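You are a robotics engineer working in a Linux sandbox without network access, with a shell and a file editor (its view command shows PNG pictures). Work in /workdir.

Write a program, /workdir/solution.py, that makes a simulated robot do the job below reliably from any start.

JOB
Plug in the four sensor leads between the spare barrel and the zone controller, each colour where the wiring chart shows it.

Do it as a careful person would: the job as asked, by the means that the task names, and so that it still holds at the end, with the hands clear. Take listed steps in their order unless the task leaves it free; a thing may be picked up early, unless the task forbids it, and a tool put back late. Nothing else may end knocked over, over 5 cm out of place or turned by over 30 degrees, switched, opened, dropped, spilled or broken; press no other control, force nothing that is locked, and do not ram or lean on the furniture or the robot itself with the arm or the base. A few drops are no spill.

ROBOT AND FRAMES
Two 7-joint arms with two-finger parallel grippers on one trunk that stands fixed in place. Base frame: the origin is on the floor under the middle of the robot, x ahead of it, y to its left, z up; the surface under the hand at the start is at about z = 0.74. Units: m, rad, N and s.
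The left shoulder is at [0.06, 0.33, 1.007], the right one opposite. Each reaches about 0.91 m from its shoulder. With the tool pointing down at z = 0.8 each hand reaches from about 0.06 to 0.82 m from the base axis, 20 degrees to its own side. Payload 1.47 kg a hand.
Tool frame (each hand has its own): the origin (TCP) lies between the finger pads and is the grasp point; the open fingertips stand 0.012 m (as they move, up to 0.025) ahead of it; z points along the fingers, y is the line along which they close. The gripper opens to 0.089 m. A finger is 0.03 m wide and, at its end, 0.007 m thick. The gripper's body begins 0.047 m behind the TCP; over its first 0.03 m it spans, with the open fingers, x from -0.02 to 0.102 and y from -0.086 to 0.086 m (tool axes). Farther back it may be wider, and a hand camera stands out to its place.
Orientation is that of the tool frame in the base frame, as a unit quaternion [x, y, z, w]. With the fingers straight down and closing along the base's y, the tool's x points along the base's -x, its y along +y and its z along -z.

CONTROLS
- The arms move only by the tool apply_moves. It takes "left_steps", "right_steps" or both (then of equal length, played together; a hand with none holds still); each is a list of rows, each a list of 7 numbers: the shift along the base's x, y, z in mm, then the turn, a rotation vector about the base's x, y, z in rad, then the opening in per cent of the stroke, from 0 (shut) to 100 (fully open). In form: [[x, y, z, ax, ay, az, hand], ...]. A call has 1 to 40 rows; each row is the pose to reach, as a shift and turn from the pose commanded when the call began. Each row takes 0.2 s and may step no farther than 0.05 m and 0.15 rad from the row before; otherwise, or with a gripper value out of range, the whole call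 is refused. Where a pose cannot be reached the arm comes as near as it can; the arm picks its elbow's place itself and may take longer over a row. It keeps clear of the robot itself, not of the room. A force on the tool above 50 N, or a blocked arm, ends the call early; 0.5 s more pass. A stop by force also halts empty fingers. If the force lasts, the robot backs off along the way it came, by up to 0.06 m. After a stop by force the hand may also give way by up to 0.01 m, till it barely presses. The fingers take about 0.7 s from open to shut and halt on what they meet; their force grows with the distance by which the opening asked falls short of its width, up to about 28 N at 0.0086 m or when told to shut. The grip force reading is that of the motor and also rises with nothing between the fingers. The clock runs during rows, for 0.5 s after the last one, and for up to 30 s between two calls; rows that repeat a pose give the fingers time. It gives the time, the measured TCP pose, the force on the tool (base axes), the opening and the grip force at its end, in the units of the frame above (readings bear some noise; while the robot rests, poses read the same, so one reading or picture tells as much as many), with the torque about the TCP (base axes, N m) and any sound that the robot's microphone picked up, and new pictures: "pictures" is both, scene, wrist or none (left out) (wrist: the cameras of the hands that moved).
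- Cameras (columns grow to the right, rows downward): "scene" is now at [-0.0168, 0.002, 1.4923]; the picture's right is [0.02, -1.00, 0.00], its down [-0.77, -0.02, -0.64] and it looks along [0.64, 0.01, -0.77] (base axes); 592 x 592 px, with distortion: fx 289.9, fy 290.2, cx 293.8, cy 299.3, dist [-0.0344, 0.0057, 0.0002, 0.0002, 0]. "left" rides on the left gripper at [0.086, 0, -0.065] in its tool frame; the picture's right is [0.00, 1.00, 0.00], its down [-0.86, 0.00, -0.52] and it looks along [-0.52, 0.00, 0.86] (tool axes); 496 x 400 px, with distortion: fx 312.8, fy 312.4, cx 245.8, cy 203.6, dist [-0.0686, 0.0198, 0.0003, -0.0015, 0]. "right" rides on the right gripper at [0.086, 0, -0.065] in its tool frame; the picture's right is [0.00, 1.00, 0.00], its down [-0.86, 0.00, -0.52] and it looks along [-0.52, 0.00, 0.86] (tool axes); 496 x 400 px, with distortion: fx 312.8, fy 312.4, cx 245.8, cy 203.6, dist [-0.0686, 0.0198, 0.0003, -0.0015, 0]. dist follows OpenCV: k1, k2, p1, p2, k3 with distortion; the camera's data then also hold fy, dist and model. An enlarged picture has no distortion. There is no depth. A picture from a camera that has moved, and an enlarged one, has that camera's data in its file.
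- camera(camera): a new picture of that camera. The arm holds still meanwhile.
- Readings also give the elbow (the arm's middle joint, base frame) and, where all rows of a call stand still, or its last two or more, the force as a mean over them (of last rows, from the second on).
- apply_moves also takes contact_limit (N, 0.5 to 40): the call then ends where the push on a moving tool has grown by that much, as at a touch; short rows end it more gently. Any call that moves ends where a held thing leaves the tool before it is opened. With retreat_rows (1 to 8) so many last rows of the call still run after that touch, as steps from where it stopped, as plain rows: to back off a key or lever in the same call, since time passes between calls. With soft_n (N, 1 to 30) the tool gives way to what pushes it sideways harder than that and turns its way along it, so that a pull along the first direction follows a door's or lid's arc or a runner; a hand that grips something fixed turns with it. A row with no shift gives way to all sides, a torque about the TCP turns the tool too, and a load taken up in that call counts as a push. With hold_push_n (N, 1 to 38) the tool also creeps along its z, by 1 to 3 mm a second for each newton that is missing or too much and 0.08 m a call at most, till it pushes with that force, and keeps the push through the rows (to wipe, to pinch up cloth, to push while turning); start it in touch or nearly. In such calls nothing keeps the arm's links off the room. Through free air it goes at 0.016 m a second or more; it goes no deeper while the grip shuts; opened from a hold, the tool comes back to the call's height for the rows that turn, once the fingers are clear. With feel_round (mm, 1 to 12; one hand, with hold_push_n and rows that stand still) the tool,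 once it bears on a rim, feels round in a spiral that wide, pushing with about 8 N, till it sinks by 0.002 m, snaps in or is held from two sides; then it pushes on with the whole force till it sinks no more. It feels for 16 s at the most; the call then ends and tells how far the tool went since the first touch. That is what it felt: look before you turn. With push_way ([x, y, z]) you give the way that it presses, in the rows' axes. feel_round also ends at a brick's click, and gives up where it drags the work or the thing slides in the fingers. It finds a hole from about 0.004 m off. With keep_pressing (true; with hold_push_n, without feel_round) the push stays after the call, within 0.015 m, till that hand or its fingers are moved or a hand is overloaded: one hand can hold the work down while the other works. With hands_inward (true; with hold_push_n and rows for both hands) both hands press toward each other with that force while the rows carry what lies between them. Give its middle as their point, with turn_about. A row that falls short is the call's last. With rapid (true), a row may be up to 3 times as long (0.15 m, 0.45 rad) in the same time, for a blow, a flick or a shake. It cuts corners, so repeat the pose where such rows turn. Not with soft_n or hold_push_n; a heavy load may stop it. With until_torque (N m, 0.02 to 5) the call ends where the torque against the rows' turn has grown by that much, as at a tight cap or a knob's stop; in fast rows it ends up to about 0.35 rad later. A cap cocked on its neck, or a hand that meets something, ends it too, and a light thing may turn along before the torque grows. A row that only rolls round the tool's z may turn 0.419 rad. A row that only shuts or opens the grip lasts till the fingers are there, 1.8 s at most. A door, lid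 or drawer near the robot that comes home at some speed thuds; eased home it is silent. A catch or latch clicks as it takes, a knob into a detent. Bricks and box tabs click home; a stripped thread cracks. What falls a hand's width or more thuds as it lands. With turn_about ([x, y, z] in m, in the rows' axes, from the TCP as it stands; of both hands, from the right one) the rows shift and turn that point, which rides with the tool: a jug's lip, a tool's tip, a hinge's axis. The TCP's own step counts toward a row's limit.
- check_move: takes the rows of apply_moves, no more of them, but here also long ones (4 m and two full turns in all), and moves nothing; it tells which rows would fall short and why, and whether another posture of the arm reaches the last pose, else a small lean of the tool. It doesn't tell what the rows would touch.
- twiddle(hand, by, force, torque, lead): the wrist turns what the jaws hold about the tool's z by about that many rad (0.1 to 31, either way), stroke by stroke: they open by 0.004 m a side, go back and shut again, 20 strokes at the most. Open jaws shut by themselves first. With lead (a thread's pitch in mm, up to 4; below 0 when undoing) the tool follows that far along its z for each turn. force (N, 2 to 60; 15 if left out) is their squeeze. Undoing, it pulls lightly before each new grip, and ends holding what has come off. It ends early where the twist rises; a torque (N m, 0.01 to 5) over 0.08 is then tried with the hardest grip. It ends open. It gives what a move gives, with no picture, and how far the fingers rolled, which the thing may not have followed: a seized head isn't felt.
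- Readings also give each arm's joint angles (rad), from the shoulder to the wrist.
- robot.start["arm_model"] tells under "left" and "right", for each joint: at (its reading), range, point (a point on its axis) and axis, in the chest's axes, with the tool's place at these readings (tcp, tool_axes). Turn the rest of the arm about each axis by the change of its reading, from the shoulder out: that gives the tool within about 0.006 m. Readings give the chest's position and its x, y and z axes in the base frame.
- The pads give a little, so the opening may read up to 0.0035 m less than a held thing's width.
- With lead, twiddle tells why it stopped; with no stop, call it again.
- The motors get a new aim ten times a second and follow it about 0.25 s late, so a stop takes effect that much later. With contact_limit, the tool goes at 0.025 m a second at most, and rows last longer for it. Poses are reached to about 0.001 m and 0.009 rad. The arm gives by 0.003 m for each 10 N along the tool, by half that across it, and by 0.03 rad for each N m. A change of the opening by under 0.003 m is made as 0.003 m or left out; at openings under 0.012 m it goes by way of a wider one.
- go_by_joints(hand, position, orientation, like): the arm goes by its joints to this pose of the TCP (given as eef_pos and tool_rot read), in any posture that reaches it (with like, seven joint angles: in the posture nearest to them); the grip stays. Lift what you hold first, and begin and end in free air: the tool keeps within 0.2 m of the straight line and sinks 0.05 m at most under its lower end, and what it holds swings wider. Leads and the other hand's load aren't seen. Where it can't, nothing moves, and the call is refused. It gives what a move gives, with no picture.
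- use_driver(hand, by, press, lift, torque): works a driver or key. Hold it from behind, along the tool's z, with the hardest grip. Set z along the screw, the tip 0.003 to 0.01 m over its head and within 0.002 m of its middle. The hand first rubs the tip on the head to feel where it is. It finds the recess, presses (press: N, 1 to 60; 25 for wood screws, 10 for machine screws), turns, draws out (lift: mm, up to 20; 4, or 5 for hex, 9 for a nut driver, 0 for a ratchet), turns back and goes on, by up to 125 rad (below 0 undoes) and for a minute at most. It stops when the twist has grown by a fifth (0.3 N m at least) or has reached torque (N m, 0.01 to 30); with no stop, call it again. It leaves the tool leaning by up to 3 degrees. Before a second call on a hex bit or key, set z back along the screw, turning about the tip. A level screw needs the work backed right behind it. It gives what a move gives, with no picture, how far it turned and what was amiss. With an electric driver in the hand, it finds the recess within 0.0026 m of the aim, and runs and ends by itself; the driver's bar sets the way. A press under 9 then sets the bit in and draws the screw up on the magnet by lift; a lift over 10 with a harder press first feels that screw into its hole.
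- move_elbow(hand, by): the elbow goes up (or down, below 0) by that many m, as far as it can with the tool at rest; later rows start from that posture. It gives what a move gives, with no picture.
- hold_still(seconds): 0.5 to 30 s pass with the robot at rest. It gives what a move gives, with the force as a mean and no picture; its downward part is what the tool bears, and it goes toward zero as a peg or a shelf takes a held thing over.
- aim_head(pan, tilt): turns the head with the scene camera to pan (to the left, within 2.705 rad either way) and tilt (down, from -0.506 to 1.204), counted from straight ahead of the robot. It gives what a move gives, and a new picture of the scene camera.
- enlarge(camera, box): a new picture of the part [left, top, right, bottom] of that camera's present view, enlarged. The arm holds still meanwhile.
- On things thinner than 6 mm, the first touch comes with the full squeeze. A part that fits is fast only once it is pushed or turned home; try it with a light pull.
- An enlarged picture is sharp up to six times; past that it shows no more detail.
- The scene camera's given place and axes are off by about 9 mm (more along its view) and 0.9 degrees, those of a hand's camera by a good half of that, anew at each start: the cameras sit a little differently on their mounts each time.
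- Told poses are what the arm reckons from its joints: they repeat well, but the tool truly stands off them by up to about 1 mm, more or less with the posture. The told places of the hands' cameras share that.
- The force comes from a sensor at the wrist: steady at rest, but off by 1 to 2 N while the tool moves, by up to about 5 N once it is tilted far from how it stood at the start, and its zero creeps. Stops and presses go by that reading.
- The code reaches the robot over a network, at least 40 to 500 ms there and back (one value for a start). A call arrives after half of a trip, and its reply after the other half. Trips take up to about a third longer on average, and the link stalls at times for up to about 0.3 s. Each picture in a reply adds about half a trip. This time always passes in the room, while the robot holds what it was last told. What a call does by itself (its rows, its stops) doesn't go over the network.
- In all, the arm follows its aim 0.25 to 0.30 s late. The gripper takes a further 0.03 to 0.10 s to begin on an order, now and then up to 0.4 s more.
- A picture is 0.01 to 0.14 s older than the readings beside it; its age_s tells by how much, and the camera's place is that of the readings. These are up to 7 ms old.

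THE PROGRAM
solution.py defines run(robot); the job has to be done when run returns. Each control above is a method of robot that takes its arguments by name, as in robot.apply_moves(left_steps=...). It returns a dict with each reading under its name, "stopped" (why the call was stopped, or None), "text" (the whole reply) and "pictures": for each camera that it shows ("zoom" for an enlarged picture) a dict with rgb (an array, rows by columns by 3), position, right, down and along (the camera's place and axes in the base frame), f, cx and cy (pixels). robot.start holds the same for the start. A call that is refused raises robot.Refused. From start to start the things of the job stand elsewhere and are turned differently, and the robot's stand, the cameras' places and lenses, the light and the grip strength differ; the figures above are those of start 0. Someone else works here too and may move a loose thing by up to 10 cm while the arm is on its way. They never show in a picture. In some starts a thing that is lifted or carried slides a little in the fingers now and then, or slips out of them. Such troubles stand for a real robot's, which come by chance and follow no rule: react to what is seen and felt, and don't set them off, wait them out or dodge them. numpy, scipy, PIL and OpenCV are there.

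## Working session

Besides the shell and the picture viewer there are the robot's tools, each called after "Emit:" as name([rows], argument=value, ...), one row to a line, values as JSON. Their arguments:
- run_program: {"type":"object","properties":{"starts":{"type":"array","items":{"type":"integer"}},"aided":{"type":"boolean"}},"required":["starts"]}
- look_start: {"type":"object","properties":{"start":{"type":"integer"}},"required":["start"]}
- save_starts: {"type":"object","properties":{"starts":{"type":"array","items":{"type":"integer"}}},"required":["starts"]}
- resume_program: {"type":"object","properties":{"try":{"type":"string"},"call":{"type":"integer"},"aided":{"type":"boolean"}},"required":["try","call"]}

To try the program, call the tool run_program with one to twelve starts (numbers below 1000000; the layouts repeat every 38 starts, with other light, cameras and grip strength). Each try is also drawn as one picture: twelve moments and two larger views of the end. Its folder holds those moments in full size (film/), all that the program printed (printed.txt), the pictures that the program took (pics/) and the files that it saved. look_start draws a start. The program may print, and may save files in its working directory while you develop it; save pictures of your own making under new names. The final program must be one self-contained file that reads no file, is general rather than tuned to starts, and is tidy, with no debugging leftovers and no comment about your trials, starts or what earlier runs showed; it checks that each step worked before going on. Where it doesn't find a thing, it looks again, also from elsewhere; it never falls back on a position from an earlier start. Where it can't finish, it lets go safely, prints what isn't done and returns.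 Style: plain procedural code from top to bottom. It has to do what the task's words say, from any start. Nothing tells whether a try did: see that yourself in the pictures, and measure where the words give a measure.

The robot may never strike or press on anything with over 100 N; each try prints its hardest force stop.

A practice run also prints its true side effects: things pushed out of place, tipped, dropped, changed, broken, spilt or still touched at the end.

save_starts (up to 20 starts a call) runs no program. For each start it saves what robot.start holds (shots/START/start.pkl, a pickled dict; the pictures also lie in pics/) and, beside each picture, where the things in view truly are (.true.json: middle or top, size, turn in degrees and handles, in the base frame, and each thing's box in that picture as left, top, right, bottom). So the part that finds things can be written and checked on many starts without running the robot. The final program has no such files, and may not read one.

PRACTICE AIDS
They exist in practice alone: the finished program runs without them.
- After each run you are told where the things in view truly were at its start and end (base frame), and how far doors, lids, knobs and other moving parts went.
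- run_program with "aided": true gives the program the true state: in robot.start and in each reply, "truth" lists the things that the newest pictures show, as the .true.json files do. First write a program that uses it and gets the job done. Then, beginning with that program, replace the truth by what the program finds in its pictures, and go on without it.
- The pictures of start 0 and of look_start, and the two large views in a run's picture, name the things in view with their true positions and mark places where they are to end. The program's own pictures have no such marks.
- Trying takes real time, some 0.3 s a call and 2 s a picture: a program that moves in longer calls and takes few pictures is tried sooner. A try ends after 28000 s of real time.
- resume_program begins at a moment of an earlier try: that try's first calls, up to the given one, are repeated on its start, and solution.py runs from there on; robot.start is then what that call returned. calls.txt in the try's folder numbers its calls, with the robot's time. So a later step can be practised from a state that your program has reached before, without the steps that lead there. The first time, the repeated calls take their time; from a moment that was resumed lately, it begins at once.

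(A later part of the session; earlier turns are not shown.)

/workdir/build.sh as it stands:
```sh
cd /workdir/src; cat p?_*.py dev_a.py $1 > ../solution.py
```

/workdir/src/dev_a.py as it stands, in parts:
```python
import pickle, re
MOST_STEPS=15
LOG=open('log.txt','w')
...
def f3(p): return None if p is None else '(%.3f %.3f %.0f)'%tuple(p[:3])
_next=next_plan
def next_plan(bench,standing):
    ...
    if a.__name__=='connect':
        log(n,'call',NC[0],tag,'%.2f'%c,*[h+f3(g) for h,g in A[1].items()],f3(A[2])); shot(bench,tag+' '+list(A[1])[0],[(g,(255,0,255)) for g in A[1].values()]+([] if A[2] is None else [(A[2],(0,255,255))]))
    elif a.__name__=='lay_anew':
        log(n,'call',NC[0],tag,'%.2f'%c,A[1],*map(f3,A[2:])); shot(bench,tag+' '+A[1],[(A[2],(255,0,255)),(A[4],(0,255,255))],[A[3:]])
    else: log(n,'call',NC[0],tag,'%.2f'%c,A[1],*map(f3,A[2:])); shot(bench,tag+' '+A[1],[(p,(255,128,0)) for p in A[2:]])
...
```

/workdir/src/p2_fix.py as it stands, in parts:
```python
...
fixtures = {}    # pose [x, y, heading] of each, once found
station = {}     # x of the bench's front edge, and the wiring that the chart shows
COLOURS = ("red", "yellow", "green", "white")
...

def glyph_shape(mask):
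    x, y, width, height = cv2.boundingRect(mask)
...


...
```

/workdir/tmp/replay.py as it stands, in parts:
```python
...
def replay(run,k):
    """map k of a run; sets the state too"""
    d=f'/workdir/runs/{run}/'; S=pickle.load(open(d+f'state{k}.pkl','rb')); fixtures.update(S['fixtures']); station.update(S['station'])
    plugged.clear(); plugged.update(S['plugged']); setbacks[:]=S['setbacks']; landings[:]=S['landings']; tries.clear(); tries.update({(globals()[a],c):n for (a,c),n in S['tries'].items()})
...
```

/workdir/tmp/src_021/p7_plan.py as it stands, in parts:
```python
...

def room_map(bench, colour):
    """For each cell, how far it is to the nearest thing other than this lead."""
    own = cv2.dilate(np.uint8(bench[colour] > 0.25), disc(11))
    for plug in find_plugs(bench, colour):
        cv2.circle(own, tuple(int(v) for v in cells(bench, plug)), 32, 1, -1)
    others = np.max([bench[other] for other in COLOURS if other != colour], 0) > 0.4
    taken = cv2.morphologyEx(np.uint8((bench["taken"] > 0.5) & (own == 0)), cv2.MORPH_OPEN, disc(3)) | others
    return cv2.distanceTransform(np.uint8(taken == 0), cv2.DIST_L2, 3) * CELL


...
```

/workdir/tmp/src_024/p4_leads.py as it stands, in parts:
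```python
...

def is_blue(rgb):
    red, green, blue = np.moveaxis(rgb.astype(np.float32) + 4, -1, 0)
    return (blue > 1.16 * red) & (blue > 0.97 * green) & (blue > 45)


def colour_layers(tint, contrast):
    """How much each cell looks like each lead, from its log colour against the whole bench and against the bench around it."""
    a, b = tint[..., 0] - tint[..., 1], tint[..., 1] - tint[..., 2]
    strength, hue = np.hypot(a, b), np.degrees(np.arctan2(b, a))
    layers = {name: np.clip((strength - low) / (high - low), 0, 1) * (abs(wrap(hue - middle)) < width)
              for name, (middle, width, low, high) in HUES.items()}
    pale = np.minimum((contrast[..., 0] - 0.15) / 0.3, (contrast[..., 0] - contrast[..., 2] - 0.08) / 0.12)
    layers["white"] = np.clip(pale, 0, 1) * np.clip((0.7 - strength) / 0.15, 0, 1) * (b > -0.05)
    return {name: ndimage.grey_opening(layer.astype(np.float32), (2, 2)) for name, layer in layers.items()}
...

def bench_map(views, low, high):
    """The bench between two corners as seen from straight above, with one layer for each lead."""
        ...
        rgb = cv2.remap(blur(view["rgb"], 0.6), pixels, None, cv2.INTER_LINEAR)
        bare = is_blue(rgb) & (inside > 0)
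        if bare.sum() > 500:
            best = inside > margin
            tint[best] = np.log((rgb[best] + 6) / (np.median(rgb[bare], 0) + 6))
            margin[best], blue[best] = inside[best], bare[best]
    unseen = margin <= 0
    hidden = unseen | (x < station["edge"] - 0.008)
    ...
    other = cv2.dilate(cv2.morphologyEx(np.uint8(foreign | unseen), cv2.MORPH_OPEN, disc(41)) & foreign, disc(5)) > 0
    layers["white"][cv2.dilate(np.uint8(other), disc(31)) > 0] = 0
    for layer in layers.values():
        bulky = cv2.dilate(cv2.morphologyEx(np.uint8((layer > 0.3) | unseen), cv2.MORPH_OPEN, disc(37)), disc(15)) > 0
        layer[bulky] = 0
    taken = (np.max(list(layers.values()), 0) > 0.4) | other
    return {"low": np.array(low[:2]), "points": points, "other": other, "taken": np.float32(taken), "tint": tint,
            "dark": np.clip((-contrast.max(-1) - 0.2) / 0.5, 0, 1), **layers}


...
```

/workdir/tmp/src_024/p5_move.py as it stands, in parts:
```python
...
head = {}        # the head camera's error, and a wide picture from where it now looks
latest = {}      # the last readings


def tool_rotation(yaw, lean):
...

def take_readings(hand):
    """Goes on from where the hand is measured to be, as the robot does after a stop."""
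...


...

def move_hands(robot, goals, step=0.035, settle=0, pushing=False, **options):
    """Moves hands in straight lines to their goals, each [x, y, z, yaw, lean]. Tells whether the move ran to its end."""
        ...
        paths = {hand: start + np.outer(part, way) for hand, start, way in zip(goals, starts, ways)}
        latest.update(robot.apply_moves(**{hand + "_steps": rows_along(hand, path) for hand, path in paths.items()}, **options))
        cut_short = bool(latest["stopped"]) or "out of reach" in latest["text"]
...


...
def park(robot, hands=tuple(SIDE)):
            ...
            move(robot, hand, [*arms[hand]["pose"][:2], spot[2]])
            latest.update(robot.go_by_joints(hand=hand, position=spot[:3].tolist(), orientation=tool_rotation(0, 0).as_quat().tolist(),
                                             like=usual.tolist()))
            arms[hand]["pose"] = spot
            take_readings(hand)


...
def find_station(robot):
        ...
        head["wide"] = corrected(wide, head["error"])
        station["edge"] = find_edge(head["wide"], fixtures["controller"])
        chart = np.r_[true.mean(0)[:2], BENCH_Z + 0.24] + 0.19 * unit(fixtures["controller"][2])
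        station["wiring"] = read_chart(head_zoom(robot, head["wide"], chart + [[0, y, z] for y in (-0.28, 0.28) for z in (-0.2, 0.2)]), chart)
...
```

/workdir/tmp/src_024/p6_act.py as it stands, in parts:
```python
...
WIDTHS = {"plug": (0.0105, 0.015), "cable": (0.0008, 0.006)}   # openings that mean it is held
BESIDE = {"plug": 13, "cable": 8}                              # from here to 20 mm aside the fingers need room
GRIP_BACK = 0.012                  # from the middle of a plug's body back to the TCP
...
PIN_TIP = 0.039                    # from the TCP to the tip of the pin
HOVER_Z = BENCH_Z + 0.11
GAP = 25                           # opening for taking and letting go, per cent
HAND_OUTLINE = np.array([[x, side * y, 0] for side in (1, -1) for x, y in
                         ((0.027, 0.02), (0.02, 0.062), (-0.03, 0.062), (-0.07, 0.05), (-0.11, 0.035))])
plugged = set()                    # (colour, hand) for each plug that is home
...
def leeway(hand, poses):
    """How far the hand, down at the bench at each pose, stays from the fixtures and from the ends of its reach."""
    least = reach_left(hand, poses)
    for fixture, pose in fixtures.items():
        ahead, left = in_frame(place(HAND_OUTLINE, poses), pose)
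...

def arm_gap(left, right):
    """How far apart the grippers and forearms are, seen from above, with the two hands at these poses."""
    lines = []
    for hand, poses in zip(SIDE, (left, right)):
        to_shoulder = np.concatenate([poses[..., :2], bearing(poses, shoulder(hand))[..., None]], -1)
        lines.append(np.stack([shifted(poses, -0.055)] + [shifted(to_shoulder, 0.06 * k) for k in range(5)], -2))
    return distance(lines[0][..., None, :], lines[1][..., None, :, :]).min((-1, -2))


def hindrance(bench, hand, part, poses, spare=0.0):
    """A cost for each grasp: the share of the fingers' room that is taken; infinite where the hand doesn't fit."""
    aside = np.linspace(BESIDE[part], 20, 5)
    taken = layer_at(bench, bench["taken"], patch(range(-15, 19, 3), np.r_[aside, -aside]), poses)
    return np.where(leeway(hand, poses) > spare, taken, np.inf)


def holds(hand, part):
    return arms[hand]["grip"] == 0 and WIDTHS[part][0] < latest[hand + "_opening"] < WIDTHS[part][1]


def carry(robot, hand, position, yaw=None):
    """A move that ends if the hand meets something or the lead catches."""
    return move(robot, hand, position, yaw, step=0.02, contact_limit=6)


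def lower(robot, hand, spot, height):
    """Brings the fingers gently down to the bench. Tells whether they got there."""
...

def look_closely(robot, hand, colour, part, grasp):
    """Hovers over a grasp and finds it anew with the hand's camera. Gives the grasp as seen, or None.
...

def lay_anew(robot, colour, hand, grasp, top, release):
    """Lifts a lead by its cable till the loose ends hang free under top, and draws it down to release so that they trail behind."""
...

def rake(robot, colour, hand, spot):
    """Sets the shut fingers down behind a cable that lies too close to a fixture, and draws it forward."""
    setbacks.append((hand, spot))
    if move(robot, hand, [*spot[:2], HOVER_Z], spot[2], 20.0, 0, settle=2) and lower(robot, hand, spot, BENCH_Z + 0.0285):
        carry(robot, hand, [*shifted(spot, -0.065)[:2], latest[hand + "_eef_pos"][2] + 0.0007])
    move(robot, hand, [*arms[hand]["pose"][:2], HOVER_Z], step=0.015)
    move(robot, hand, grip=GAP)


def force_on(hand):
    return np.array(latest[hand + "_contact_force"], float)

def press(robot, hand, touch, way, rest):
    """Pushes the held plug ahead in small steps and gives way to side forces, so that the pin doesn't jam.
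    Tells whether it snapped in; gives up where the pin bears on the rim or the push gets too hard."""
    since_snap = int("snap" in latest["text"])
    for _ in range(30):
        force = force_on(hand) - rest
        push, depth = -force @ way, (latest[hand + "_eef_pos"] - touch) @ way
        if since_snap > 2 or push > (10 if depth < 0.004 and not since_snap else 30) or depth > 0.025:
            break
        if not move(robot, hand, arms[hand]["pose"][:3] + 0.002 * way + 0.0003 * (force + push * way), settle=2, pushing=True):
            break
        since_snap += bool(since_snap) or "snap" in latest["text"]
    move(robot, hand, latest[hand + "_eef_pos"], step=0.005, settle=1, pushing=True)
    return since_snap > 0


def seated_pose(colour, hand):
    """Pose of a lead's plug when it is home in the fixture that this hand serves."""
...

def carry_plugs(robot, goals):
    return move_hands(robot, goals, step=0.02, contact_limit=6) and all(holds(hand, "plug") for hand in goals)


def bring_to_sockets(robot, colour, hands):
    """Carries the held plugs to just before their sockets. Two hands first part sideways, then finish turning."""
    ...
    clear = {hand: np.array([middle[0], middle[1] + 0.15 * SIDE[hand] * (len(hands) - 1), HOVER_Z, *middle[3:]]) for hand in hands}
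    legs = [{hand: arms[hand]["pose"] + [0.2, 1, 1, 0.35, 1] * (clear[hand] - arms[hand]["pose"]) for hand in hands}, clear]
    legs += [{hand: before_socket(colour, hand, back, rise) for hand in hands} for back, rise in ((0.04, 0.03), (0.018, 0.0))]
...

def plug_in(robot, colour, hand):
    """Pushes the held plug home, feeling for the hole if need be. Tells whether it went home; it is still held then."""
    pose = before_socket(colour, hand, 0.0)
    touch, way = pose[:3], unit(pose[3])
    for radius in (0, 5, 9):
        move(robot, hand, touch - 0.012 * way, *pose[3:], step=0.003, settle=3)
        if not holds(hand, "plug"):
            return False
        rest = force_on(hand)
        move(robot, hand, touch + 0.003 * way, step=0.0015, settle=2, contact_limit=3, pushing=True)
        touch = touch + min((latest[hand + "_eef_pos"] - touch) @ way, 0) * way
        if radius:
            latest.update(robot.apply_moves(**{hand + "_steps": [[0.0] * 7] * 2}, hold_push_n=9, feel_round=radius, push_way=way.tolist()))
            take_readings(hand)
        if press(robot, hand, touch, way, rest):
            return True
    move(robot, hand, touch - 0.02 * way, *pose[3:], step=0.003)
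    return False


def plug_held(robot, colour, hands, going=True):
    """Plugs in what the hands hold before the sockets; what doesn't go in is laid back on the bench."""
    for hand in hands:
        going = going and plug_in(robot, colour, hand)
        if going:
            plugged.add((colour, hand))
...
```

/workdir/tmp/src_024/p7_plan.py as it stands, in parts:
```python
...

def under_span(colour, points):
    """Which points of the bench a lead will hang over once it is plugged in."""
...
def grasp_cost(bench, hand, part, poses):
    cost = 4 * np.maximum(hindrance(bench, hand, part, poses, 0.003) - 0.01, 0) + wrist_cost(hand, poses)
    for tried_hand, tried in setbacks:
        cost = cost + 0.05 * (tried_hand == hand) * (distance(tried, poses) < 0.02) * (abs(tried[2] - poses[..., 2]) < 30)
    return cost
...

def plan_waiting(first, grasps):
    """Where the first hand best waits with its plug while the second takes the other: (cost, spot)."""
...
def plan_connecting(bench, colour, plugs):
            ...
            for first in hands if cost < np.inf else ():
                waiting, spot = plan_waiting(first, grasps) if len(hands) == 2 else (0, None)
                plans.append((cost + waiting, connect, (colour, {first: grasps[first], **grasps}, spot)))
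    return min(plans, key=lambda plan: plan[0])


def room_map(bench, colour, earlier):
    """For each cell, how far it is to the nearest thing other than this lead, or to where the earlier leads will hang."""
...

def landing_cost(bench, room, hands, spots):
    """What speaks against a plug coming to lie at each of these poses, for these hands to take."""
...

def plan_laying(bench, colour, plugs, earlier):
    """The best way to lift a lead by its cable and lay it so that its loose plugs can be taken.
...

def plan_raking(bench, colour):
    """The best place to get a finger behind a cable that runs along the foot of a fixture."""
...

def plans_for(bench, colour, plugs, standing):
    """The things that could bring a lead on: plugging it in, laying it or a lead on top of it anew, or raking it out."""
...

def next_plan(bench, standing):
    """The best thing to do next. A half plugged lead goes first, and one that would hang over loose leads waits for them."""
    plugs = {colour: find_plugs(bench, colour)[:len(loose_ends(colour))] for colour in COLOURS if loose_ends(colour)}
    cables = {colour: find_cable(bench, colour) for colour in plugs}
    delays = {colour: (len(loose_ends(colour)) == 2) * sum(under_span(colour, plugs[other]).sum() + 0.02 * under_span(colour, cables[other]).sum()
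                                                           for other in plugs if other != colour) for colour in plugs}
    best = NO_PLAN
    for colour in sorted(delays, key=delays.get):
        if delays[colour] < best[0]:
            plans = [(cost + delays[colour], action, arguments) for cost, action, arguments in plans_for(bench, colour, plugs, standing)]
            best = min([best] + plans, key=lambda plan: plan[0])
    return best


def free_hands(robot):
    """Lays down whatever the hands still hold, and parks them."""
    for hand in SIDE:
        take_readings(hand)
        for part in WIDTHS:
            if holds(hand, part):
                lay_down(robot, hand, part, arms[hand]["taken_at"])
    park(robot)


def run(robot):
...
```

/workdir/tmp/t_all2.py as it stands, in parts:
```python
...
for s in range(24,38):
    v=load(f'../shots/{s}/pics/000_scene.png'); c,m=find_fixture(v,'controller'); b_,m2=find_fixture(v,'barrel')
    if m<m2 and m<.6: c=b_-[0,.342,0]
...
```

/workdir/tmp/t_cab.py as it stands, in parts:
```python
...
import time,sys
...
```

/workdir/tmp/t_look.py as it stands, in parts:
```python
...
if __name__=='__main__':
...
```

```bash
cd /workdir/src
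python3 - <<'E'
import re
def sub(f,a,b):
    s=open(f).read(); assert s.count(a)==1,(f,a,s.count(a)); open(f,'w').write(s.replace(a,b))
def subdef(f,name,new):
    s=open(f).read(); m=re.search(r'^def %s\(.*?(?=^\n\n(?:def |#)|\Z)'%name,s,re.S|re.M); assert m,name
    open(f,'w').write(s[:m.start()]+new.strip('\n')+'\n'+s[m.end():])
open('../tmp/ed.py','w').write('''import re
def sub(f,a,b):
    f='/workdir/src/'+f; s=open(f).read(); assert s.count(a)==1,(f,a,s.count(a)); open(f,'w').write(s.replace(a,b))
def subdef(f,name,new):
    f='/workdir/src/'+f; s=open(f).read(); m=re.search(r'^def %s\\(.*?(?=^\\n\\n(?:def |#)|\\Z)'%name,s,re.S|re.M); assert m,name
    open(f,'w').write(s[:m.start()]+(new.strip('\\n')+'\\n' if new else '')+s[m.end()+(0 if new else 2):])
''')
# ---- perception
sub('p2_fix.py',"station = {}     # x of the bench's front edge, and the wiring that the chart shows",
 "station = {}     # the bench's front edge (x) and left end (y), and the wiring that the chart shows")
sub('p2_fix.py','''def glyph_shape''','''def is_blue(rgb):
    red, green, blue = np.moveaxis(rgb.astype(np.float32) + 4, -1, 0)
    return (blue > 1.16 * red) & (blue > 0.97 * green) & (blue > 45)


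def find_end(view, pose):
    """Where the blue bench ends, left of the barrel, and the table beside it begins."""
    x, y = np.meshgrid(pose[0] - np.linspace(0.1, 0.28, 30), pose[1] + np.arange(0.1, 0.5, 0.002))
    blue = sample(np.float32(is_blue(view["rgb"])), project(view, np.stack([x, y, BENCH_Z + 0 * x], -1)))
    return y[np.cumsum(blue.mean(1) - 0.4).argmax(), 0]


def glyph_shape''')
sub('p4_leads.py','''def is_blue(rgb):
    red, green, blue = np.moveaxis(rgb.astype(np.float32) + 4, -1, 0)
    return (blue > 1.16 * red) & (blue > 0.97 * green) & (blue > 45)


''','')
sub('p4_leads.py','''        bare = is_blue(rgb) & (inside > 0)
        if bare.sum() > 500:
            best = inside > margin
            tint[best] = np.log((rgb[best] + 6) / (np.median(rgb[bare], 0) + 6))
            margin[best], blue[best] = inside[best], bare[best]
''','''        bare = view["rgb"][is_blue(view["rgb"])]
        if len(bare) > 500:
            best = inside > margin
            tint[best] = np.log((rgb[best] + 6) / (np.median(bare, 0) + 6))
            margin[best], blue[best] = inside[best], is_blue(rgb)[best]
''')
sub('p4_leads.py','''    layers["white"][cv2.dilate(np.uint8(other), disc(31)) > 0] = 0
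''','''    layers["white"][cv2.dilate(np.uint8(other), disc(31)) > 0] = 0
    layers["yellow"][y > station["end"] - 0.01] = 0
    other &= y < station["end"] - 0.02
''')
sub('p5_move.py','''        station["edge"] = find_edge(head["wide"], fixtures["controller"])
''','''        station.update(edge=find_edge(head["wide"], fixtures["controller"]), end=find_end(head["wide"], fixtures["barrel"]))
''')
# ---- moving
subdef('p5_move.py','take_readings','''
def measured_pose(hand):
    yaw, pitch, _ = (Rotation.from_quat(latest[hand + "_tool_rot"]) * tool_rotation(0, 0).inv()).as_euler("ZYX", degrees=True)
    return np.r_[latest[hand + "_eef_pos"], arms[hand]["pose"][3] + wrap(yaw - arms[hand]["pose"][3]), -pitch]


def take_readings(hand):
    """Goes on from where the hand is measured to be, as the robot does after a stop."""
    arms[hand].update(pose=measured_pose(hand), rotation=Rotation.from_quat(latest[hand + "_tool_rot"]))
''')
sub('p5_move.py','''            latest.update(robot.go_by_joints(hand=hand, position=spot[:3].tolist(), orientation=tool_rotation(0, 0).as_quat().tolist(),
                                             like=usual.tolist()))
            arms[hand]["pose"] = spot
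            take_readings(hand)
''','''            try:
                latest.update(robot.go_by_joints(hand=hand, position=spot[:3].tolist(), like=usual.tolist(),
                                                 orientation=tool_rotation(0, 0).as_quat().tolist()))
            except robot.Refused:
                move_hands(robot, {hand: spot})
            else:
                arms[hand]["pose"] = spot
                take_readings(hand)
''')
# ---- acting
f='p6_act.py'
sub(f,'''HOVER_Z = BENCH_Z + 0.11
''','''HOVER_Z = BENCH_Z + 0.11
WAIT_Z = HOVER_Z + 0.05            # a hand at this height leaves room for the other one close beside it
''')
sub(f,"((0.027, 0.02), (0.02, 0.062)","((0.04, 0.018), (0.02, 0.062)")
sub(f,'BESIDE = {"plug": 13, "cable": 8} ','BESIDE = {"plug": 13, "cable": 7} ')
sub(f,"    least = reach_left(hand, poses)\n","    least = np.minimum(reach_left(hand, poses), poses[..., 0] - 0.187)\n")
sub(f,'stays from the fixtures and from the ends of its reach.','stays from the fixtures, the trunk and the ends of its reach.')
subdef(f,'arm_gap','''
def arm_gap(left, right):
    """How far apart the two grippers, or the two forearms, are as seen from above, with the hands at these poses."""
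    lines = []
    for hand, poses in zip(SIDE, (left, right)):
        to_shoulder = np.concatenate([poses[..., :2], bearing(poses, shoulder(hand))[..., None]], -1)
        lines.append(np.stack([np.stack([shifted(line, step * k) for k in range(5)], -2)
                               for line, step in ((poses, -0.02), (to_shoulder, 0.06))], -3))
    return distance(lines[0][..., None, :], lines[1][..., None, :, :]).min((-1, -2, -3))


def waiting_spot(first, grasps):
    """Where the first hand best waits with its plug while the second takes the other: (cost, pose).
    Going sideways, and back by as much as the lift shortens the lead, drags the other plug least."""
    grasp, other = grasps[first], next(grasps[hand] for hand in grasps if hand != first)
    spots = grid(grasp, (0.2, 0.2, 0), (0.01, 0.01, 1))
    ahead, left = in_frame(spots, grasp)
    able = ((reach_left(first, spots) > 0.01) & (arm_gap(**{**grasps, first: spots}) > 0.12) & (distance(spots, other) < 0.36)
            & (spots[:, 0] > station["edge"] + 0.02) & (spots[:, 0] < fixtures["controller"][0] - 0.04))
    cost = np.where(able, wrist_cost(first, spots) + 0.3 * abs(left) + abs(ahead + 0.025)
                    + 2 * np.maximum(left * np.sign(in_frame(other, grasp)[1]), 0), np.inf)
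    return cost.min(), spots[cost.argmin()]
''')
sub(f,'''def lower(robot''','''def carry_plugs(robot, goals):
    return move_hands(robot, goals, step=0.02, contact_limit=6) and all(holds(hand, "plug") for hand in goals)


def lower(robot''')
sub(f,'''def carry_plugs(robot, goals):
    return move_hands(robot, goals, step=0.02, contact_limit=6) and all(holds(hand, "plug") for hand in goals)


def bring''','def bring')
subdef(f,'look_closely','''
def make_room(robot, hand, grasp):
    """If the other hand holds a plug, takes it up and aside so that this hand can get at a grasp. Tells whether there is room."""
    for other in SIDE:
        pose = arms[other]["pose"]
        if holds(other, "plug") and (pose[2] < WAIT_Z - 0.01 or arm_gap(**{hand: grasp, other: pose[[0, 1, 3]]}) < 0.105):
            cost, spot = waiting_spot(other, {hand: grasp, other: arms[other]["taken_at"]})
            return cost < np.inf and carry_plugs(robot, {other: np.r_[spot[:2], WAIT_Z, pose[3:]]})
    return True


def look_closely(robot, hand, colour, part, grasp):
    """Hovers over a grasp and finds it anew with the hand's camera. Gives the grasp as seen, or None.
    A plug is sought farther afield if the other hand has lifted its mate, which may have dragged it along."""
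    within, turned = (0.1, 100) if any(holds(other, "plug") for other in SIDE) else (0.03, 45)
    for _ in range(5):
        if not (make_room(robot, hand, grasp) and move(robot, hand, [*grasp[:2], HOVER_Z], grasp[2], LEAN[part], GAP, settle=3)):
            return None
        bench = bench_map([hand_view(robot, hand)], grasp[:2] - within - 0.06, grasp[:2] + within + 0.06)
        if part == "plug":
            seen = shifted(find_plugs(bench, colour), -GRIP_BACK)
        else:
            seen = astride(find_cable(bench, colour))
            seen = np.r_[seen, seen + [0, 0, 180]]
        off, turn = distance(grasp, seen), wrap(seen[:, 2] - grasp[2])
        seen[:, 2] = grasp[2] + turn
        taken = hindrance(bench, hand, part, seen)
        able = (off < within) & (abs(turn) < turned) & (taken < 0.15)
        if not able.any():
            return None
        best = np.where(able, off + abs(turn) / 2000 + 0.5 * taken, np.inf).argmin()
        grasp = seen[best]
        if off[best] < 0.012 and abs(turn[best]) < 12:
            return grasp if move(robot, hand, [*grasp[:2], HOVER_Z], grasp[2]) else None
    return None
''')
sub(f,'''def holds(hand, part):''','''def astride(cable):
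    """Grasps along a cable, each set so that the fingers straddle the whole stretch between them, even in a bend."""
    near = np.float32(distance(cable[:, None], cable) < 0.016)
    inward = near @ cable[:, :2] / near.sum(1, keepdims=True) - cable[:, :2]
    across = shifted(cable * [0, 0, 1] + [0, 0, 90], 1.0)[:, :2]
    return np.c_[cable[:, :2] + 1.3 * np.sum(inward * across, 1, keepdims=True) * across, cable[:, 2]]


def holds(hand, part):''')
subdef(f,'lay_anew','''
def lay_anew(robot, colour, hand, grasp, lift, top, release):
    """Takes a lead by its cable, up to lift, where the loose ends hang free, and over to top;
    then draws it down to release so that they trail behind."""
    if not take(robot, hand, colour, "cable", grasp):
        return
    landings.append((colour, top))
    if carry(robot, hand, lift) and carry(robot, hand, top, release[2]) and holds(hand, "cable"):
        low = np.r_[release[:2], GRIP_Z["cable"] + 0.04]
        move(robot, hand, top + [0.6, 0.6, 0.4] * (low - top), step=0.012)
        move(robot, hand, low, step=0.012)
        lower(robot, hand, release, GRIP_Z["cable"] + 0.003)
        let_go(robot, hand)
    else:
        lay_down(robot, hand, "cable", arms[hand]["taken_at"])
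''')
subdef(f,'rake','''
def rake(robot, colour, hand, spot):
    """Sets the shut fingers down behind a cable that lies too close to a fixture, and draws it forward."""
    setbacks.append((hand, spot))
    if (move(robot, hand, [*shifted(spot, -0.03)[:2], HOVER_Z], spot[2], 20.0, 0, settle=2) and carry(robot, hand, [*spot[:2], HOVER_Z])
            and lower(robot, hand, spot, BENCH_Z + 0.0285)):
        carry(robot, hand, [*shifted(spot, -0.07)[:2], latest[hand + "_eef_pos"][2] + 0.0007])
    move(robot, hand, [*arms[hand]["pose"][:2] - 0.005 * unit(spot[2])[:2], HOVER_Z], step=0.015)
    move(robot, hand, grip=GAP)
''')
subdef(f,'press','''
def press(robot, hand, touch, way, rest):
    """Pushes the held plug ahead in small steps; gives way to side forces and keeps the hand from tilting, so that the pin doesn't jam.
    Tells whether it snapped in; gives up where the pin bears on the rim or the push gets too hard."""
    aligned, since_snap = arms[hand]["pose"][3:], int("snap" in latest["text"])
    for _ in range(30):
        force, pose = force_on(hand) - rest, measured_pose(hand)
        push, depth = -force @ way, (pose[:3] - touch) @ way
        if since_snap > 2 or push > (11 if depth < 0.006 and not since_snap else 27) or depth > 0.0195:
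            break
        change = np.r_[0.002 * way + 0.0003 * (force + push * way), np.clip(aligned - pose[3:], -0.5, 0.5)]
        if not move_hands(robot, {hand: arms[hand]["pose"] + change}, settle=2, pushing=True):
            break
        since_snap += bool(since_snap) or "snap" in latest["text"]
    move(robot, hand, latest[hand + "_eef_pos"], *aligned, step=0.005, settle=1, pushing=True)
    return since_snap > 0
''')
sub(f,"[0.2, 1, 1, 0.35, 1]","[0, 1, 0, 0.3, 1]")
subdef(f,'plug_in','''
def plug_in(robot, colour, hand):
    """Pushes the held plug home, feeling for the hole if need be. Tells whether it went home; it is still held then."""
    pose = before_socket(colour, hand, 0.0)
    touch, way = pose[:3], unit(pose[3])
    pin = PIN_TIP * way - [0, 0, arms[hand]["above_plug"]]
    for radius in (0, 5, 9):
        move(robot, hand, touch - 0.012 * way, *pose[3:], step=0.003, settle=3)
        if not holds(hand, "plug"):
            return False
        rest = force_on(hand)
        move(robot, hand, touch + 0.003 * way, step=0.0015, settle=2, contact_limit=3, pushing=True)
        touch = touch + min((latest[hand + "_eef_pos"] - touch) @ way, 0) * way
        if radius:
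            latest.update(robot.apply_moves(**{hand + "_steps": [[0.0] * 7] * 2}, hold_push_n=9, feel_round=radius, push_way=way.tolist()))
            take_readings(hand)
            tilted = (arms[hand]["rotation"] * tool_rotation(*pose[3:]).inv()).apply(pin)
            heard = latest["text"]
            move(robot, hand, arms[hand]["pose"][:3] + tilted - pin, *pose[3:], settle=2, pushing=True)
            latest["text"] += heard
        if press(robot, hand, touch, way, rest):
            return True
    move(robot, hand, touch - 0.02 * way, *pose[3:], step=0.003)
    return False
''')
subdef(f,'connect','''
def connect(robot, colour, grasps):
    """Takes a lead's loose plugs, one in each hand, and plugs them in."""
    first, *rest = grasps
    if not take(robot, first, colour, "plug", grasps[first]):
        return
    for second in rest:
        if not take(robot, second, colour, "plug", grasps[second]):
            park(robot, [second])
            lay_down(robot, first, "plug", arms[first]["taken_at"])
            return
    plug_held(robot, colour, grasps, bring_to_sockets(robot, colour, grasps))
''')
E
sed -n '/^def take(/,/^def lay_down/p' p6_act.py | head -5; grep -n "snap" p*.py
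```

```text
def take(robot, hand, colour, part, grasp):
    """Grips a lead's plug or cable and lifts it a little. Tells whether that worked."""
    seen = look_closely(robot, hand, colour, part, grasp)
    if seen is not None:
        if lower(robot, hand, seen, GRIP_Z[part]):
p6_act.py:216:    Tells whether it snapped in; gives up where the pin bears on the rim or the push gets too hard."""
p6_act.py:217:    aligned, since_snap = arms[hand]["pose"][3:], int("snap" in latest["text"])
p6_act.py:221:        if since_snap > 2 or push > (11 if depth < 0.006 and not since_snap else 27) or depth > 0.0195:
p6_act.py:226:        since_snap += bool(since_snap) or "snap" in latest["text"]
p6_act.py:228:    return since_snap > 0
p6_act.py:304:    """Grips a plug that stands in its socket without having snapped in, and plugs it in afresh."""
```

```bash
cd /workdir/tmp; python3 - <<'E'
from ed import *
f='p5_move.py'
sub(f,"latest = {}      # the last readings\n","latest = {}      # the last readings\nsnaps = []       # times at which a plug was heard to snap in\n")
sub(f,"def move_hands(",'''def apply_moves(robot, **arguments):
    latest.update(robot.apply_moves(**arguments))
    if "snap" in latest["text"].partition("heard:")[2]:
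        snaps.append(latest["time"])


def move_hands(''')
sub(f,'''latest.update(robot.apply_moves(**{hand + "_steps": rows_along(hand, path) for hand, path in paths.items()}, **options))''','''apply_moves(robot, **{hand + "_steps": rows_along(hand, path) for hand, path in paths.items()}, **options)''')
f='p6_act.py'
sub(f,'''arms[hand]["pose"][3:], int("snap" in latest["text"])''','''arms[hand]["pose"][3:], len(snaps)''')
sub(f,'''since_snap += bool(since_snap) or "snap" in latest["text"]''','since_snap += bool(snaps)')
sub(f,'''    return since_snap > 0''','    return bool(snaps)')
sub(f,'''and not since_snap else''','and not snaps else')
sub(f,'''latest.update(robot.apply_moves(**{hand + "_steps": [[0.0] * 7] * 2}, hold_push_n=9, feel_round=radius, push_way=way.tolist()))''','''apply_moves(robot, **{hand + "_steps": [[0.0] * 7] * 2}, hold_push_n=9, feel_round=radius, push_way=way.tolist())''')
sub(f,'''            heard = latest["text"]\n''','')
sub(f,'''            latest["text"] += heard\n''','')
sub(f,'''        rest = force_on(hand)\n''','''        rest = force_on(hand)\n        snaps.clear()\n''')

f='p4_leads.py'
sub(f,'''    taken = (np.max(list(layers.values()), 0) > 0.4) | other
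    return {"low": np.array(low[:2]), "points": points, "other": other, "taken": np.float32(taken), "tint": tint,
            "dark": np.clip((-contrast.max(-1) - 0.2) / 0.5, 0, 1), **layers}
''','''    return with_taken({"low": np.array(low[:2]), "points": points, "other": other, "tint": tint,
                       "dark": np.clip((-contrast.max(-1) - 0.2) / 0.5, 0, 1), **layers})
''')
sub(f,'def bench_map(','''def with_taken(bench):
    """The map with a layer for where anything lies."""
    return dict(bench, taken=np.float32(np.any([bench["other"]] + [bench[colour] > 0.4 for colour in COLOURS], 0)))


def bench_map(''')

f='p7_plan.py'
subdef(f,'plan_waiting','')
subdef(f,'under_span','''
def with_spans(bench):
    """The map with a cost for the cells that plugged leads hang over."""
    behind = [np.maximum.accumulate(bench[colour] > 0.4, 0) for colour in COLOURS if not loose_ends(colour)]
    return dict(bench, span=0.1 * blur(np.any([0 * bench["taken"]] + behind, 0), 6.0))


def once_plugged(bench, colour):
    """The map as it will be when this lead is plugged in."""
    left, right = [seated_pose(colour, hand) for hand in SIDE]
    x, y, _ = np.moveaxis(bench["points"], -1, 0)
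    span = (x > left[0] - 0.09 - (CABLE_LENGTH - distance(left, right)) / 2) & (y < left[1] + 0.015) & (y > right[1] - 0.015)
    return with_taken({**bench, colour: 0 * bench[colour], "span": np.maximum(bench["span"], 0.25 * blur(span, 10.0))})
''')
sub(f,'''0.003) - 0.01, 0) + wrist_cost(hand, poses)
''','''0.003) - 0.01, 0) + wrist_cost(hand, poses)
    cost = cost + layer_at(bench, bench["span"], patch((0,), (0,)), poses)
''')
sub(f,'''                waiting, spot = plan_waiting(first, grasps) if len(hands) == 2 else (0, None)
                plans.append((cost + waiting, connect, (colour, {first: grasps[first], **grasps}, spot)))
''','''                waiting = waiting_spot(first, grasps)[0] if len(hands) == 2 else 0
                plans.append((cost + waiting, connect, (colour, {first: grasps[first], **grasps})))
''')
subdef(f,'room_map','''
def room_map(bench, colour):
    """For each cell, how far it is to the nearest thing other than this lead."""
    own = cv2.dilate(np.uint8(bench[colour] > 0.25), disc(7)) > 0
    taken = np.uint8((bench["taken"] > 0) & ~own | bench["other"])
    return cv2.distanceTransform(1 - cv2.morphologyEx(taken, cv2.MORPH_OPEN, disc(3)), cv2.DIST_L2, 3) * CELL
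''')
subdef(f,'landing_cost','''
def landing_cost(bench, room, hand, spots):
    """What speaks against a plug coming to lie at each of these poses, for this hand to take."""
    clear = sample(room, cells(bench, place(patch((-150, -110, -70, -35, -10, 15), (0,)), spots)))
    inside = spots[:, 0] - station["edge"]
    return np.where(inside > 0.065, 1.5 * np.maximum(0.11 - inside, 0) + sample(bench["span"], cells(bench, spots))
                    + 6 * np.maximum(0.045 - clear[:, 3:].min(-1), 0) + 1.5 * np.maximum(0.015 - clear[:, :3], 0).sum(-1)
                    + 6 * np.maximum(0.025 - leeway(hand, shifted(spots, -GRIP_BACK)), 0), np.inf)


def plan_release(bench, room, colour, hand, grasp, trail, ends):
    """The best place to lay down a lead that hangs from a grasp: (cost, top, release).
    Its loose plugs trail at this angle from the hand's yaw, and land at ends, each so far along the trail and left of it."""
    hanging = max(along for along, _ in ends)
    height, face = min(hanging + 0.11, 0.38), fixtures["controller"][0]
    releases = grid(grasp, (0.33, 0.45, 140), (0.015, 0.015, 10)) + [0, 0, trail]
    tops = shifted(releases, hanging + 0.06)
    able = ((releases[:, 0] > station["edge"] + 0.03) & (tops[:, 0] > station["edge"] + 0.09) & (tops[:, 0] < face - 0.06)
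            & (releases[:, 1] > fixtures["controller"][1] - 0.18) & (releases[:, 1] < station["end"] + 0.04) & (reach_left(hand, tops) > 0.04))
    for anchor in [seated_pose(colour, other) for other in SIDE if (colour, other) in plugged]:
        able &= np.maximum(distance(anchor, releases), np.hypot(distance(anchor, tops), height - 0.05)) < CABLE_LENGTH - hanging
    able[able] = leeway(hand, releases[able] - [0, 0, trail]) > 0.01
    if not able.any():
        return np.inf, None, None
    spots = [shifted(shifted(releases[able], along) + [0, 0, 90], aside) - [0, 0, 90] for along, aside in ends]
    releases, tops = releases[able] - [0, 0, trail], tops[able] - [0, 0, trail]
    cost = (0.15 * distance(grasp, releases) + abs(releases[:, 2] - grasp[2]) / 1500 + wrist_cost(hand, releases) + wrist_cost(hand, tops)
            + 4 * np.maximum(0.03 - sample(room, cells(bench, releases)), 0)
            + sum(0.15 * (distance(top, tops) < 0.04) for laid, top in landings if laid == colour))
    if len(ends) == 2:
        facing = abs(wrap(spots[0][:, 2:] - fixtures["controller"][2])) < 45
        cost += sum(landing_cost(bench, room, taker, np.where(facing, *pair)) for taker, pair in zip(SIDE, (spots, spots[::-1])))
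    else:
        taker = loose_ends(colour)[0]
        cost += (2 * landing_cost(bench, room, taker, spots[0])
                 + np.maximum(abs(wrap(spots[0][:, 2] - fixtures["controller"][2] - 40 * SIDE[taker])) - 30, 0) / 300)
    best = cost.argmin()
    return cost[best], np.r_[tops[best, :2], BENCH_Z + height], releases[best]
''')
subdef(f,'plan_laying','''
def plan_laying(bench, colour, plugs, cable):
    """The best way to lift a lead by its cable and lay it so that its loose plugs can be taken; failing a good grasp, to rake it out.
    A loose lead is lifted by its middle, one with an end plugged in close behind its other plug."""
    anchors = np.array([seated_pose(colour, hand) for hand in SIDE if (colour, hand) in plugged]).reshape(-1, 3)
    if len(cable) < 5:
        return NO_PLAN
    if len(plugs):
        lengths = trace(cable, shifted(plugs, -CORD_BACK))
    elif len(anchors):
        lengths = CABLE_LENGTH - trace(cable, shifted(anchors, -CORD_BACK))
    else:
        lengths = CABLE_LENGTH / 2 - distance(np.median(cable, 0), cable)
    amiss = abs(lengths - (0.03 if len(anchors) else CABLE_LENGTH / 2))
    unsuited = np.where(lengths > 0.02, amiss + 2 * np.maximum(amiss - 0.04, 0), np.inf)
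    room, grasps, plans, least = room_map(bench, colour), astride(cable), [NO_PLAN], np.inf
    for hand, flip in itertools.product(SIDE, range(-540, 541, 180)):
        costs = unsuited + grasp_cost(bench, hand, "cable", grasps + [0, 0, flip])
        if costs.min() > 1.5:
            continue
        grasp, length, least = grasps[costs.argmin()] + [0, 0, flip], min(lengths[costs.argmin()], 0.35), min(least, costs.min())
        near = distance(grasp, cable) < 0.08
        to_plug = np.sign(np.sum(in_frame(cable[near], grasp)[0] * (length - lengths[near])) + 1e-9)
        if len(anchors):
            trail, ends = 90 - 90 * to_plug, [(length + CORD_BACK, 0)]
        else:
            side = np.sign(in_frame(cable[near].mean(0), grasp)[1] + 1e-9)
            longer = side * to_plug * (CABLE_LENGTH / 2 - length)
            trail, ends = 90 * side, [(min(0.24 + way * longer, 0.28), 0.042 * way - 0.45 * longer) for way in (1, -1)]
        cost, top, release = plan_release(bench, room, colour, hand, grasp, trail, ends)
        if cost < np.inf:
            x, y = 0.6 * grasp[:2] + 0.4 * np.mean(plugs if len(plugs) else cable, 0)[:2]
            lift = np.array([np.clip(x, station["edge"] + 0.1, fixtures["controller"][0] - 0.12), y, top[2] + 0.03])
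            plans.append((0.25 + costs.min() + cost, lay_anew, (colour, hand, grasp, top if len(anchors) else lift, top, release)))
    if least > 0.15:
        plans.append(plan_raking(bench, colour, cable, unsuited, min(least, 0.5)))
    return min(plans, key=lambda plan: plan[0] + 0.2 * tries[plan[1], colour])
''')
subdef(f,'plan_raking','''
def plan_raking(bench, colour, cable, unsuited, gain):
    """The best place to get a finger behind a cable that runs along the foot of a fixture."""
    plans = [NO_PLAN]
    for hand, fixture in FIXTURES.items():
        pose = fixtures[fixture]
        ahead, left = in_frame(cable, pose)
        able = (ahead > -0.075) & (ahead < -0.035) & (abs(left) < HALF_WIDTH[fixture] + 0.08) & (abs(wrap(2 * (cable[:, 2] - pose[2]))) > 100)
        spots = shifted(cable * [1, 1, 0] + [0, 0, pose[2]], np.minimum(0.018, -0.026 - ahead))[able]
        if len(spots):
            cost = (0.3 * unsuited[able] + 6 * np.maximum(ahead[able] + 0.043, 0) + 2 * sample(bench["span"], cells(bench, spots))
                    + layer_at(bench, bench["taken"], patch((-6, -3, 0), (-6, 0, 6)), spots)
                    + sum(0.1 * (distance(tried, spots) < 0.02) for _, tried in setbacks))
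            plans.append((0.85 - 0.5 * gain + cost.min(), rake, (colour, hand, spots[cost.argmin()])))
    return min(plans, key=lambda plan: plan[0])
''')
subdef(f,'plans_for','''
def plan_for(bench, colour, plugs, cable, buried):
    """The best thing to bring a lead on: plugging it in, laying it anew or raking it out. What has been tried before costs more."""
    cost, action, arguments = plan_connecting(bench, colour, plugs)
    plans = [(cost + 0.8 * bool(buried) + 0.2 * tries[action, colour], action, arguments)]
    if plans[0][0] > 0.3:
        cost, action, arguments = plan_laying(bench, colour, plugs, cable)
        plans.append((cost + 0.06 * buried + 0.2 * tries[action, colour], action, arguments))
    return min(plans, key=lambda plan: plan[0])
''')
subdef(f,'next_plan','''
def next_plan(bench, standing):
    """The best thing to do next, counting what it costs the other leads once this one hangs over the bench instead of lying on it."""
    for colour, hand in sorted(standing - plugged):
        if tries[press_again, colour] < 2:
            return 0.0, press_again, (colour, hand)
    bench, colours = with_spans(bench), [colour for colour in COLOURS if loose_ends(colour)]
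    plugs = {colour: find_plugs(bench, colour)[:len(loose_ends(colour))] for colour in colours}
    cables = {colour: find_cable(bench, colour) for colour in colours}
    on_top = {(upper, lower): crossings(bench, upper, lower) for upper, lower in itertools.permutations(colours, 2)}

    def plan_with(bench, colour, gone):
        buried = sum(on_top[upper, colour] for upper in colours if upper not in (colour, gone))
        return plan_for(bench, colour, plugs[colour], cables[colour], buried)

    plans = [NO_PLAN]
    for colour in colours:
        cost, action, arguments = plan_with(bench, colour, None)
        if cost < np.inf:
            later = once_plugged(bench, colour)
            cost += sum(min(plan_with(later, other, colour)[0], 1.5) for other in colours if other != colour)
            plans.append((cost + 0.4 * len(loose_ends(colour)), action, arguments))
    return min(plans, key=lambda plan: plan[0])
''')
# dev hooks
f='dev_a.py'
sub(f,"*[h+f3(g) for h,g in A[1].items()],f3(A[2])); shot(bench,tag+' '+list(A[1])[0],[(g,(255,0,255)) for g in A[1].values()]+([] if A[2] is None else [(A[2],(0,255,255))]))",
 "*[h+f3(g) for h,g in A[1].items()],f3(W:=waiting_spot(list(A[1])[0],A[1])[1] if len(A[1])>1 else None)); shot(bench,tag+' '+list(A[1])[0],[(g,(255,0,255)) for g in A[1].values()]+([] if W is None else [(W,(0,255,255))]))")
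sub(f,"A[1],*map(f3,A[2:])); shot(bench,tag+' '+A[1],[(A[2],(255,0,255)),(A[4],(0,255,255))],[A[3:]])","A[1],f3(A[2]),*map(f3,A[4:])); shot(bench,tag+' '+A[1],[(A[2],(255,0,255)),(A[5],(0,255,255))],[A[4:]])")
sub(f,"MOST_STEPS=15","MOST_STEPS=16")
E
cat > t_plan.py <<'E'
from replay import *
WIR={'red': {'barrel': 0, 'controller': 1}, 'yellow': {'barrel': 1, 'controller': 0}, 'green': {'barrel': 2, 'controller': 3}, 'white': {'barrel': 3, 'controller': 2}}
def smap(s):
    if ':' in s:
        run,k=s.split(':'); station['end']=9; d=f'/workdir/runs/{run}/'; S=pickle.load(open(d+f'state{k}.pkl','rb'))
        station['end']=S['station'].get('end') or find_end(corrected(load(d+'pics/003_scene.png'),S['head']),S['fixtures']['barrel'])
        return replay(run,int(k))
    s=int(s); plugged.clear(); tries.clear(); setbacks.clear(); landings.clear(); station['wiring']=WIR
    if s<24: P=pics(s); v=load(P['scene']); V=[load(P['tl']),load(P['tr'])]
    else: v=load(f'../shots/{s}/pics/000_scene.png'); V=[v]
    c,_=find_fixture(v,'controller'); fixtures['controller']=c*[1,1,0]; fixtures['barrel']=c*[1,1,0]+[0,.342,0]
    station['edge']=find_edge(v,c); station['end']=find_end(v,fixtures['barrel'])
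    return bench_map(V,c[:2]+[-.36,-.30],c[:2]+[.05,.67])
def drawplan(im,b,P):
    def arrow(p,col,n=30):
        q=cells(b,place(patch((0,n),(0,)),p[:3])).astype(int); cv2.arrowedLine(im,tuple(map(int,q[0])),tuple(map(int,q[1])),col,3)
    line=lambda p,q,col,w: cv2.line(im,*[tuple(map(int,cells(b,x))) for x in (p,q)],col,w)
    c,a,A=P
    if a is None: return 'NONE'
    if a.__name__=='connect':
        for g in A[1].values(): arrow(g,(255,0,255))
        if len(A[1])>1: W=waiting_spot(list(A[1])[0],A[1])[1]; arrow(W,CC[A[0]]); line(W,list(A[1].values())[0],CC[A[0]],1)
    elif a.__name__=='lay_anew': arrow(A[2],(255,0,255)); arrow(A[5],(0,255,255)); line(A[4],A[5],CC[A[0]],2)
    elif a.__name__=='rake': arrow(A[2],(255,128,0))
    return '%s%s%.2f'%(A[0][0],a.__name__[0].upper(),c)
if __name__=='__main__':
  ims=[]; _pf=plan_for; seen={}
  def plan_for(b,c,*a):
      r=_pf(b,c,*a)
      if all(b[k].any() for k in COLOURS): seen[c]=r
      return r
  for s in sys.argv[1:]:
    b=smap(s); im=pic(b); seen.clear()
    t=time.time(); P=next_plan(b,set(plugged)); out=[drawplan(im if c==P[2][0] else im.copy(),b,p) for c,p in seen.items()]
    print(s,'end %.3f'%(station['end']-fixtures['barrel'][1]),drawplan(im,b,P),'|',*out,'%.1fs'%(time.time()-t))
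    im=np.ascontiguousarray(im[::-1,::-1][40:,40:-40]); cv2.putText(im,s[-8:],(5,im.shape[0]-6),0,1.1,(255,0,0),2); ims.append(im)
  tile(ims,4,'a.png',.45)
E
python3 t_plan.py $(seq 0 23)
```

```text
0 end 0.182 rC1.96 | 2.0s
1 end 0.186 gC1.44 | 1.7s
2 end 0.180 gL1.73 | 2.7s
3 end 0.164 rC2.14 | 2.3s
4 end 0.182 gL1.69 | 2.6s
5 end 0.192 wL1.78 | 2.0s
6 end 0.168 yC2.04 | 2.7s
7 end 0.180 wL2.43 | 2.7s
8 end 0.186 wL1.95 | 2.9s
9 end 0.174 rC1.67 | 2.6s
10 end 0.180 gC1.53 | 2.1s
11 end 0.156 gC2.04 | 1.8s
12 end 0.178 gC1.23 | 2.3s
13 end 0.170 gC1.37 | 2.4s
14 end 0.176 yC1.91 | 2.7s
15 end 0.176 rC1.64 | 3.3s
16 end 0.184 rL1.82 | 3.0s
17 end 0.186 gL2.19 | 3.3s
18 end 0.186 rC1.86 | 2.9s
19 end 0.178 rC1.65 | 2.0s
20 end 0.186 rC2.02 | 2.9s
21 end 0.174 wC1.94 | 2.8s
22 end 0.184 wL2.16 | 3.0s
23 end 0.170 gC1.94 | 2.7s
```

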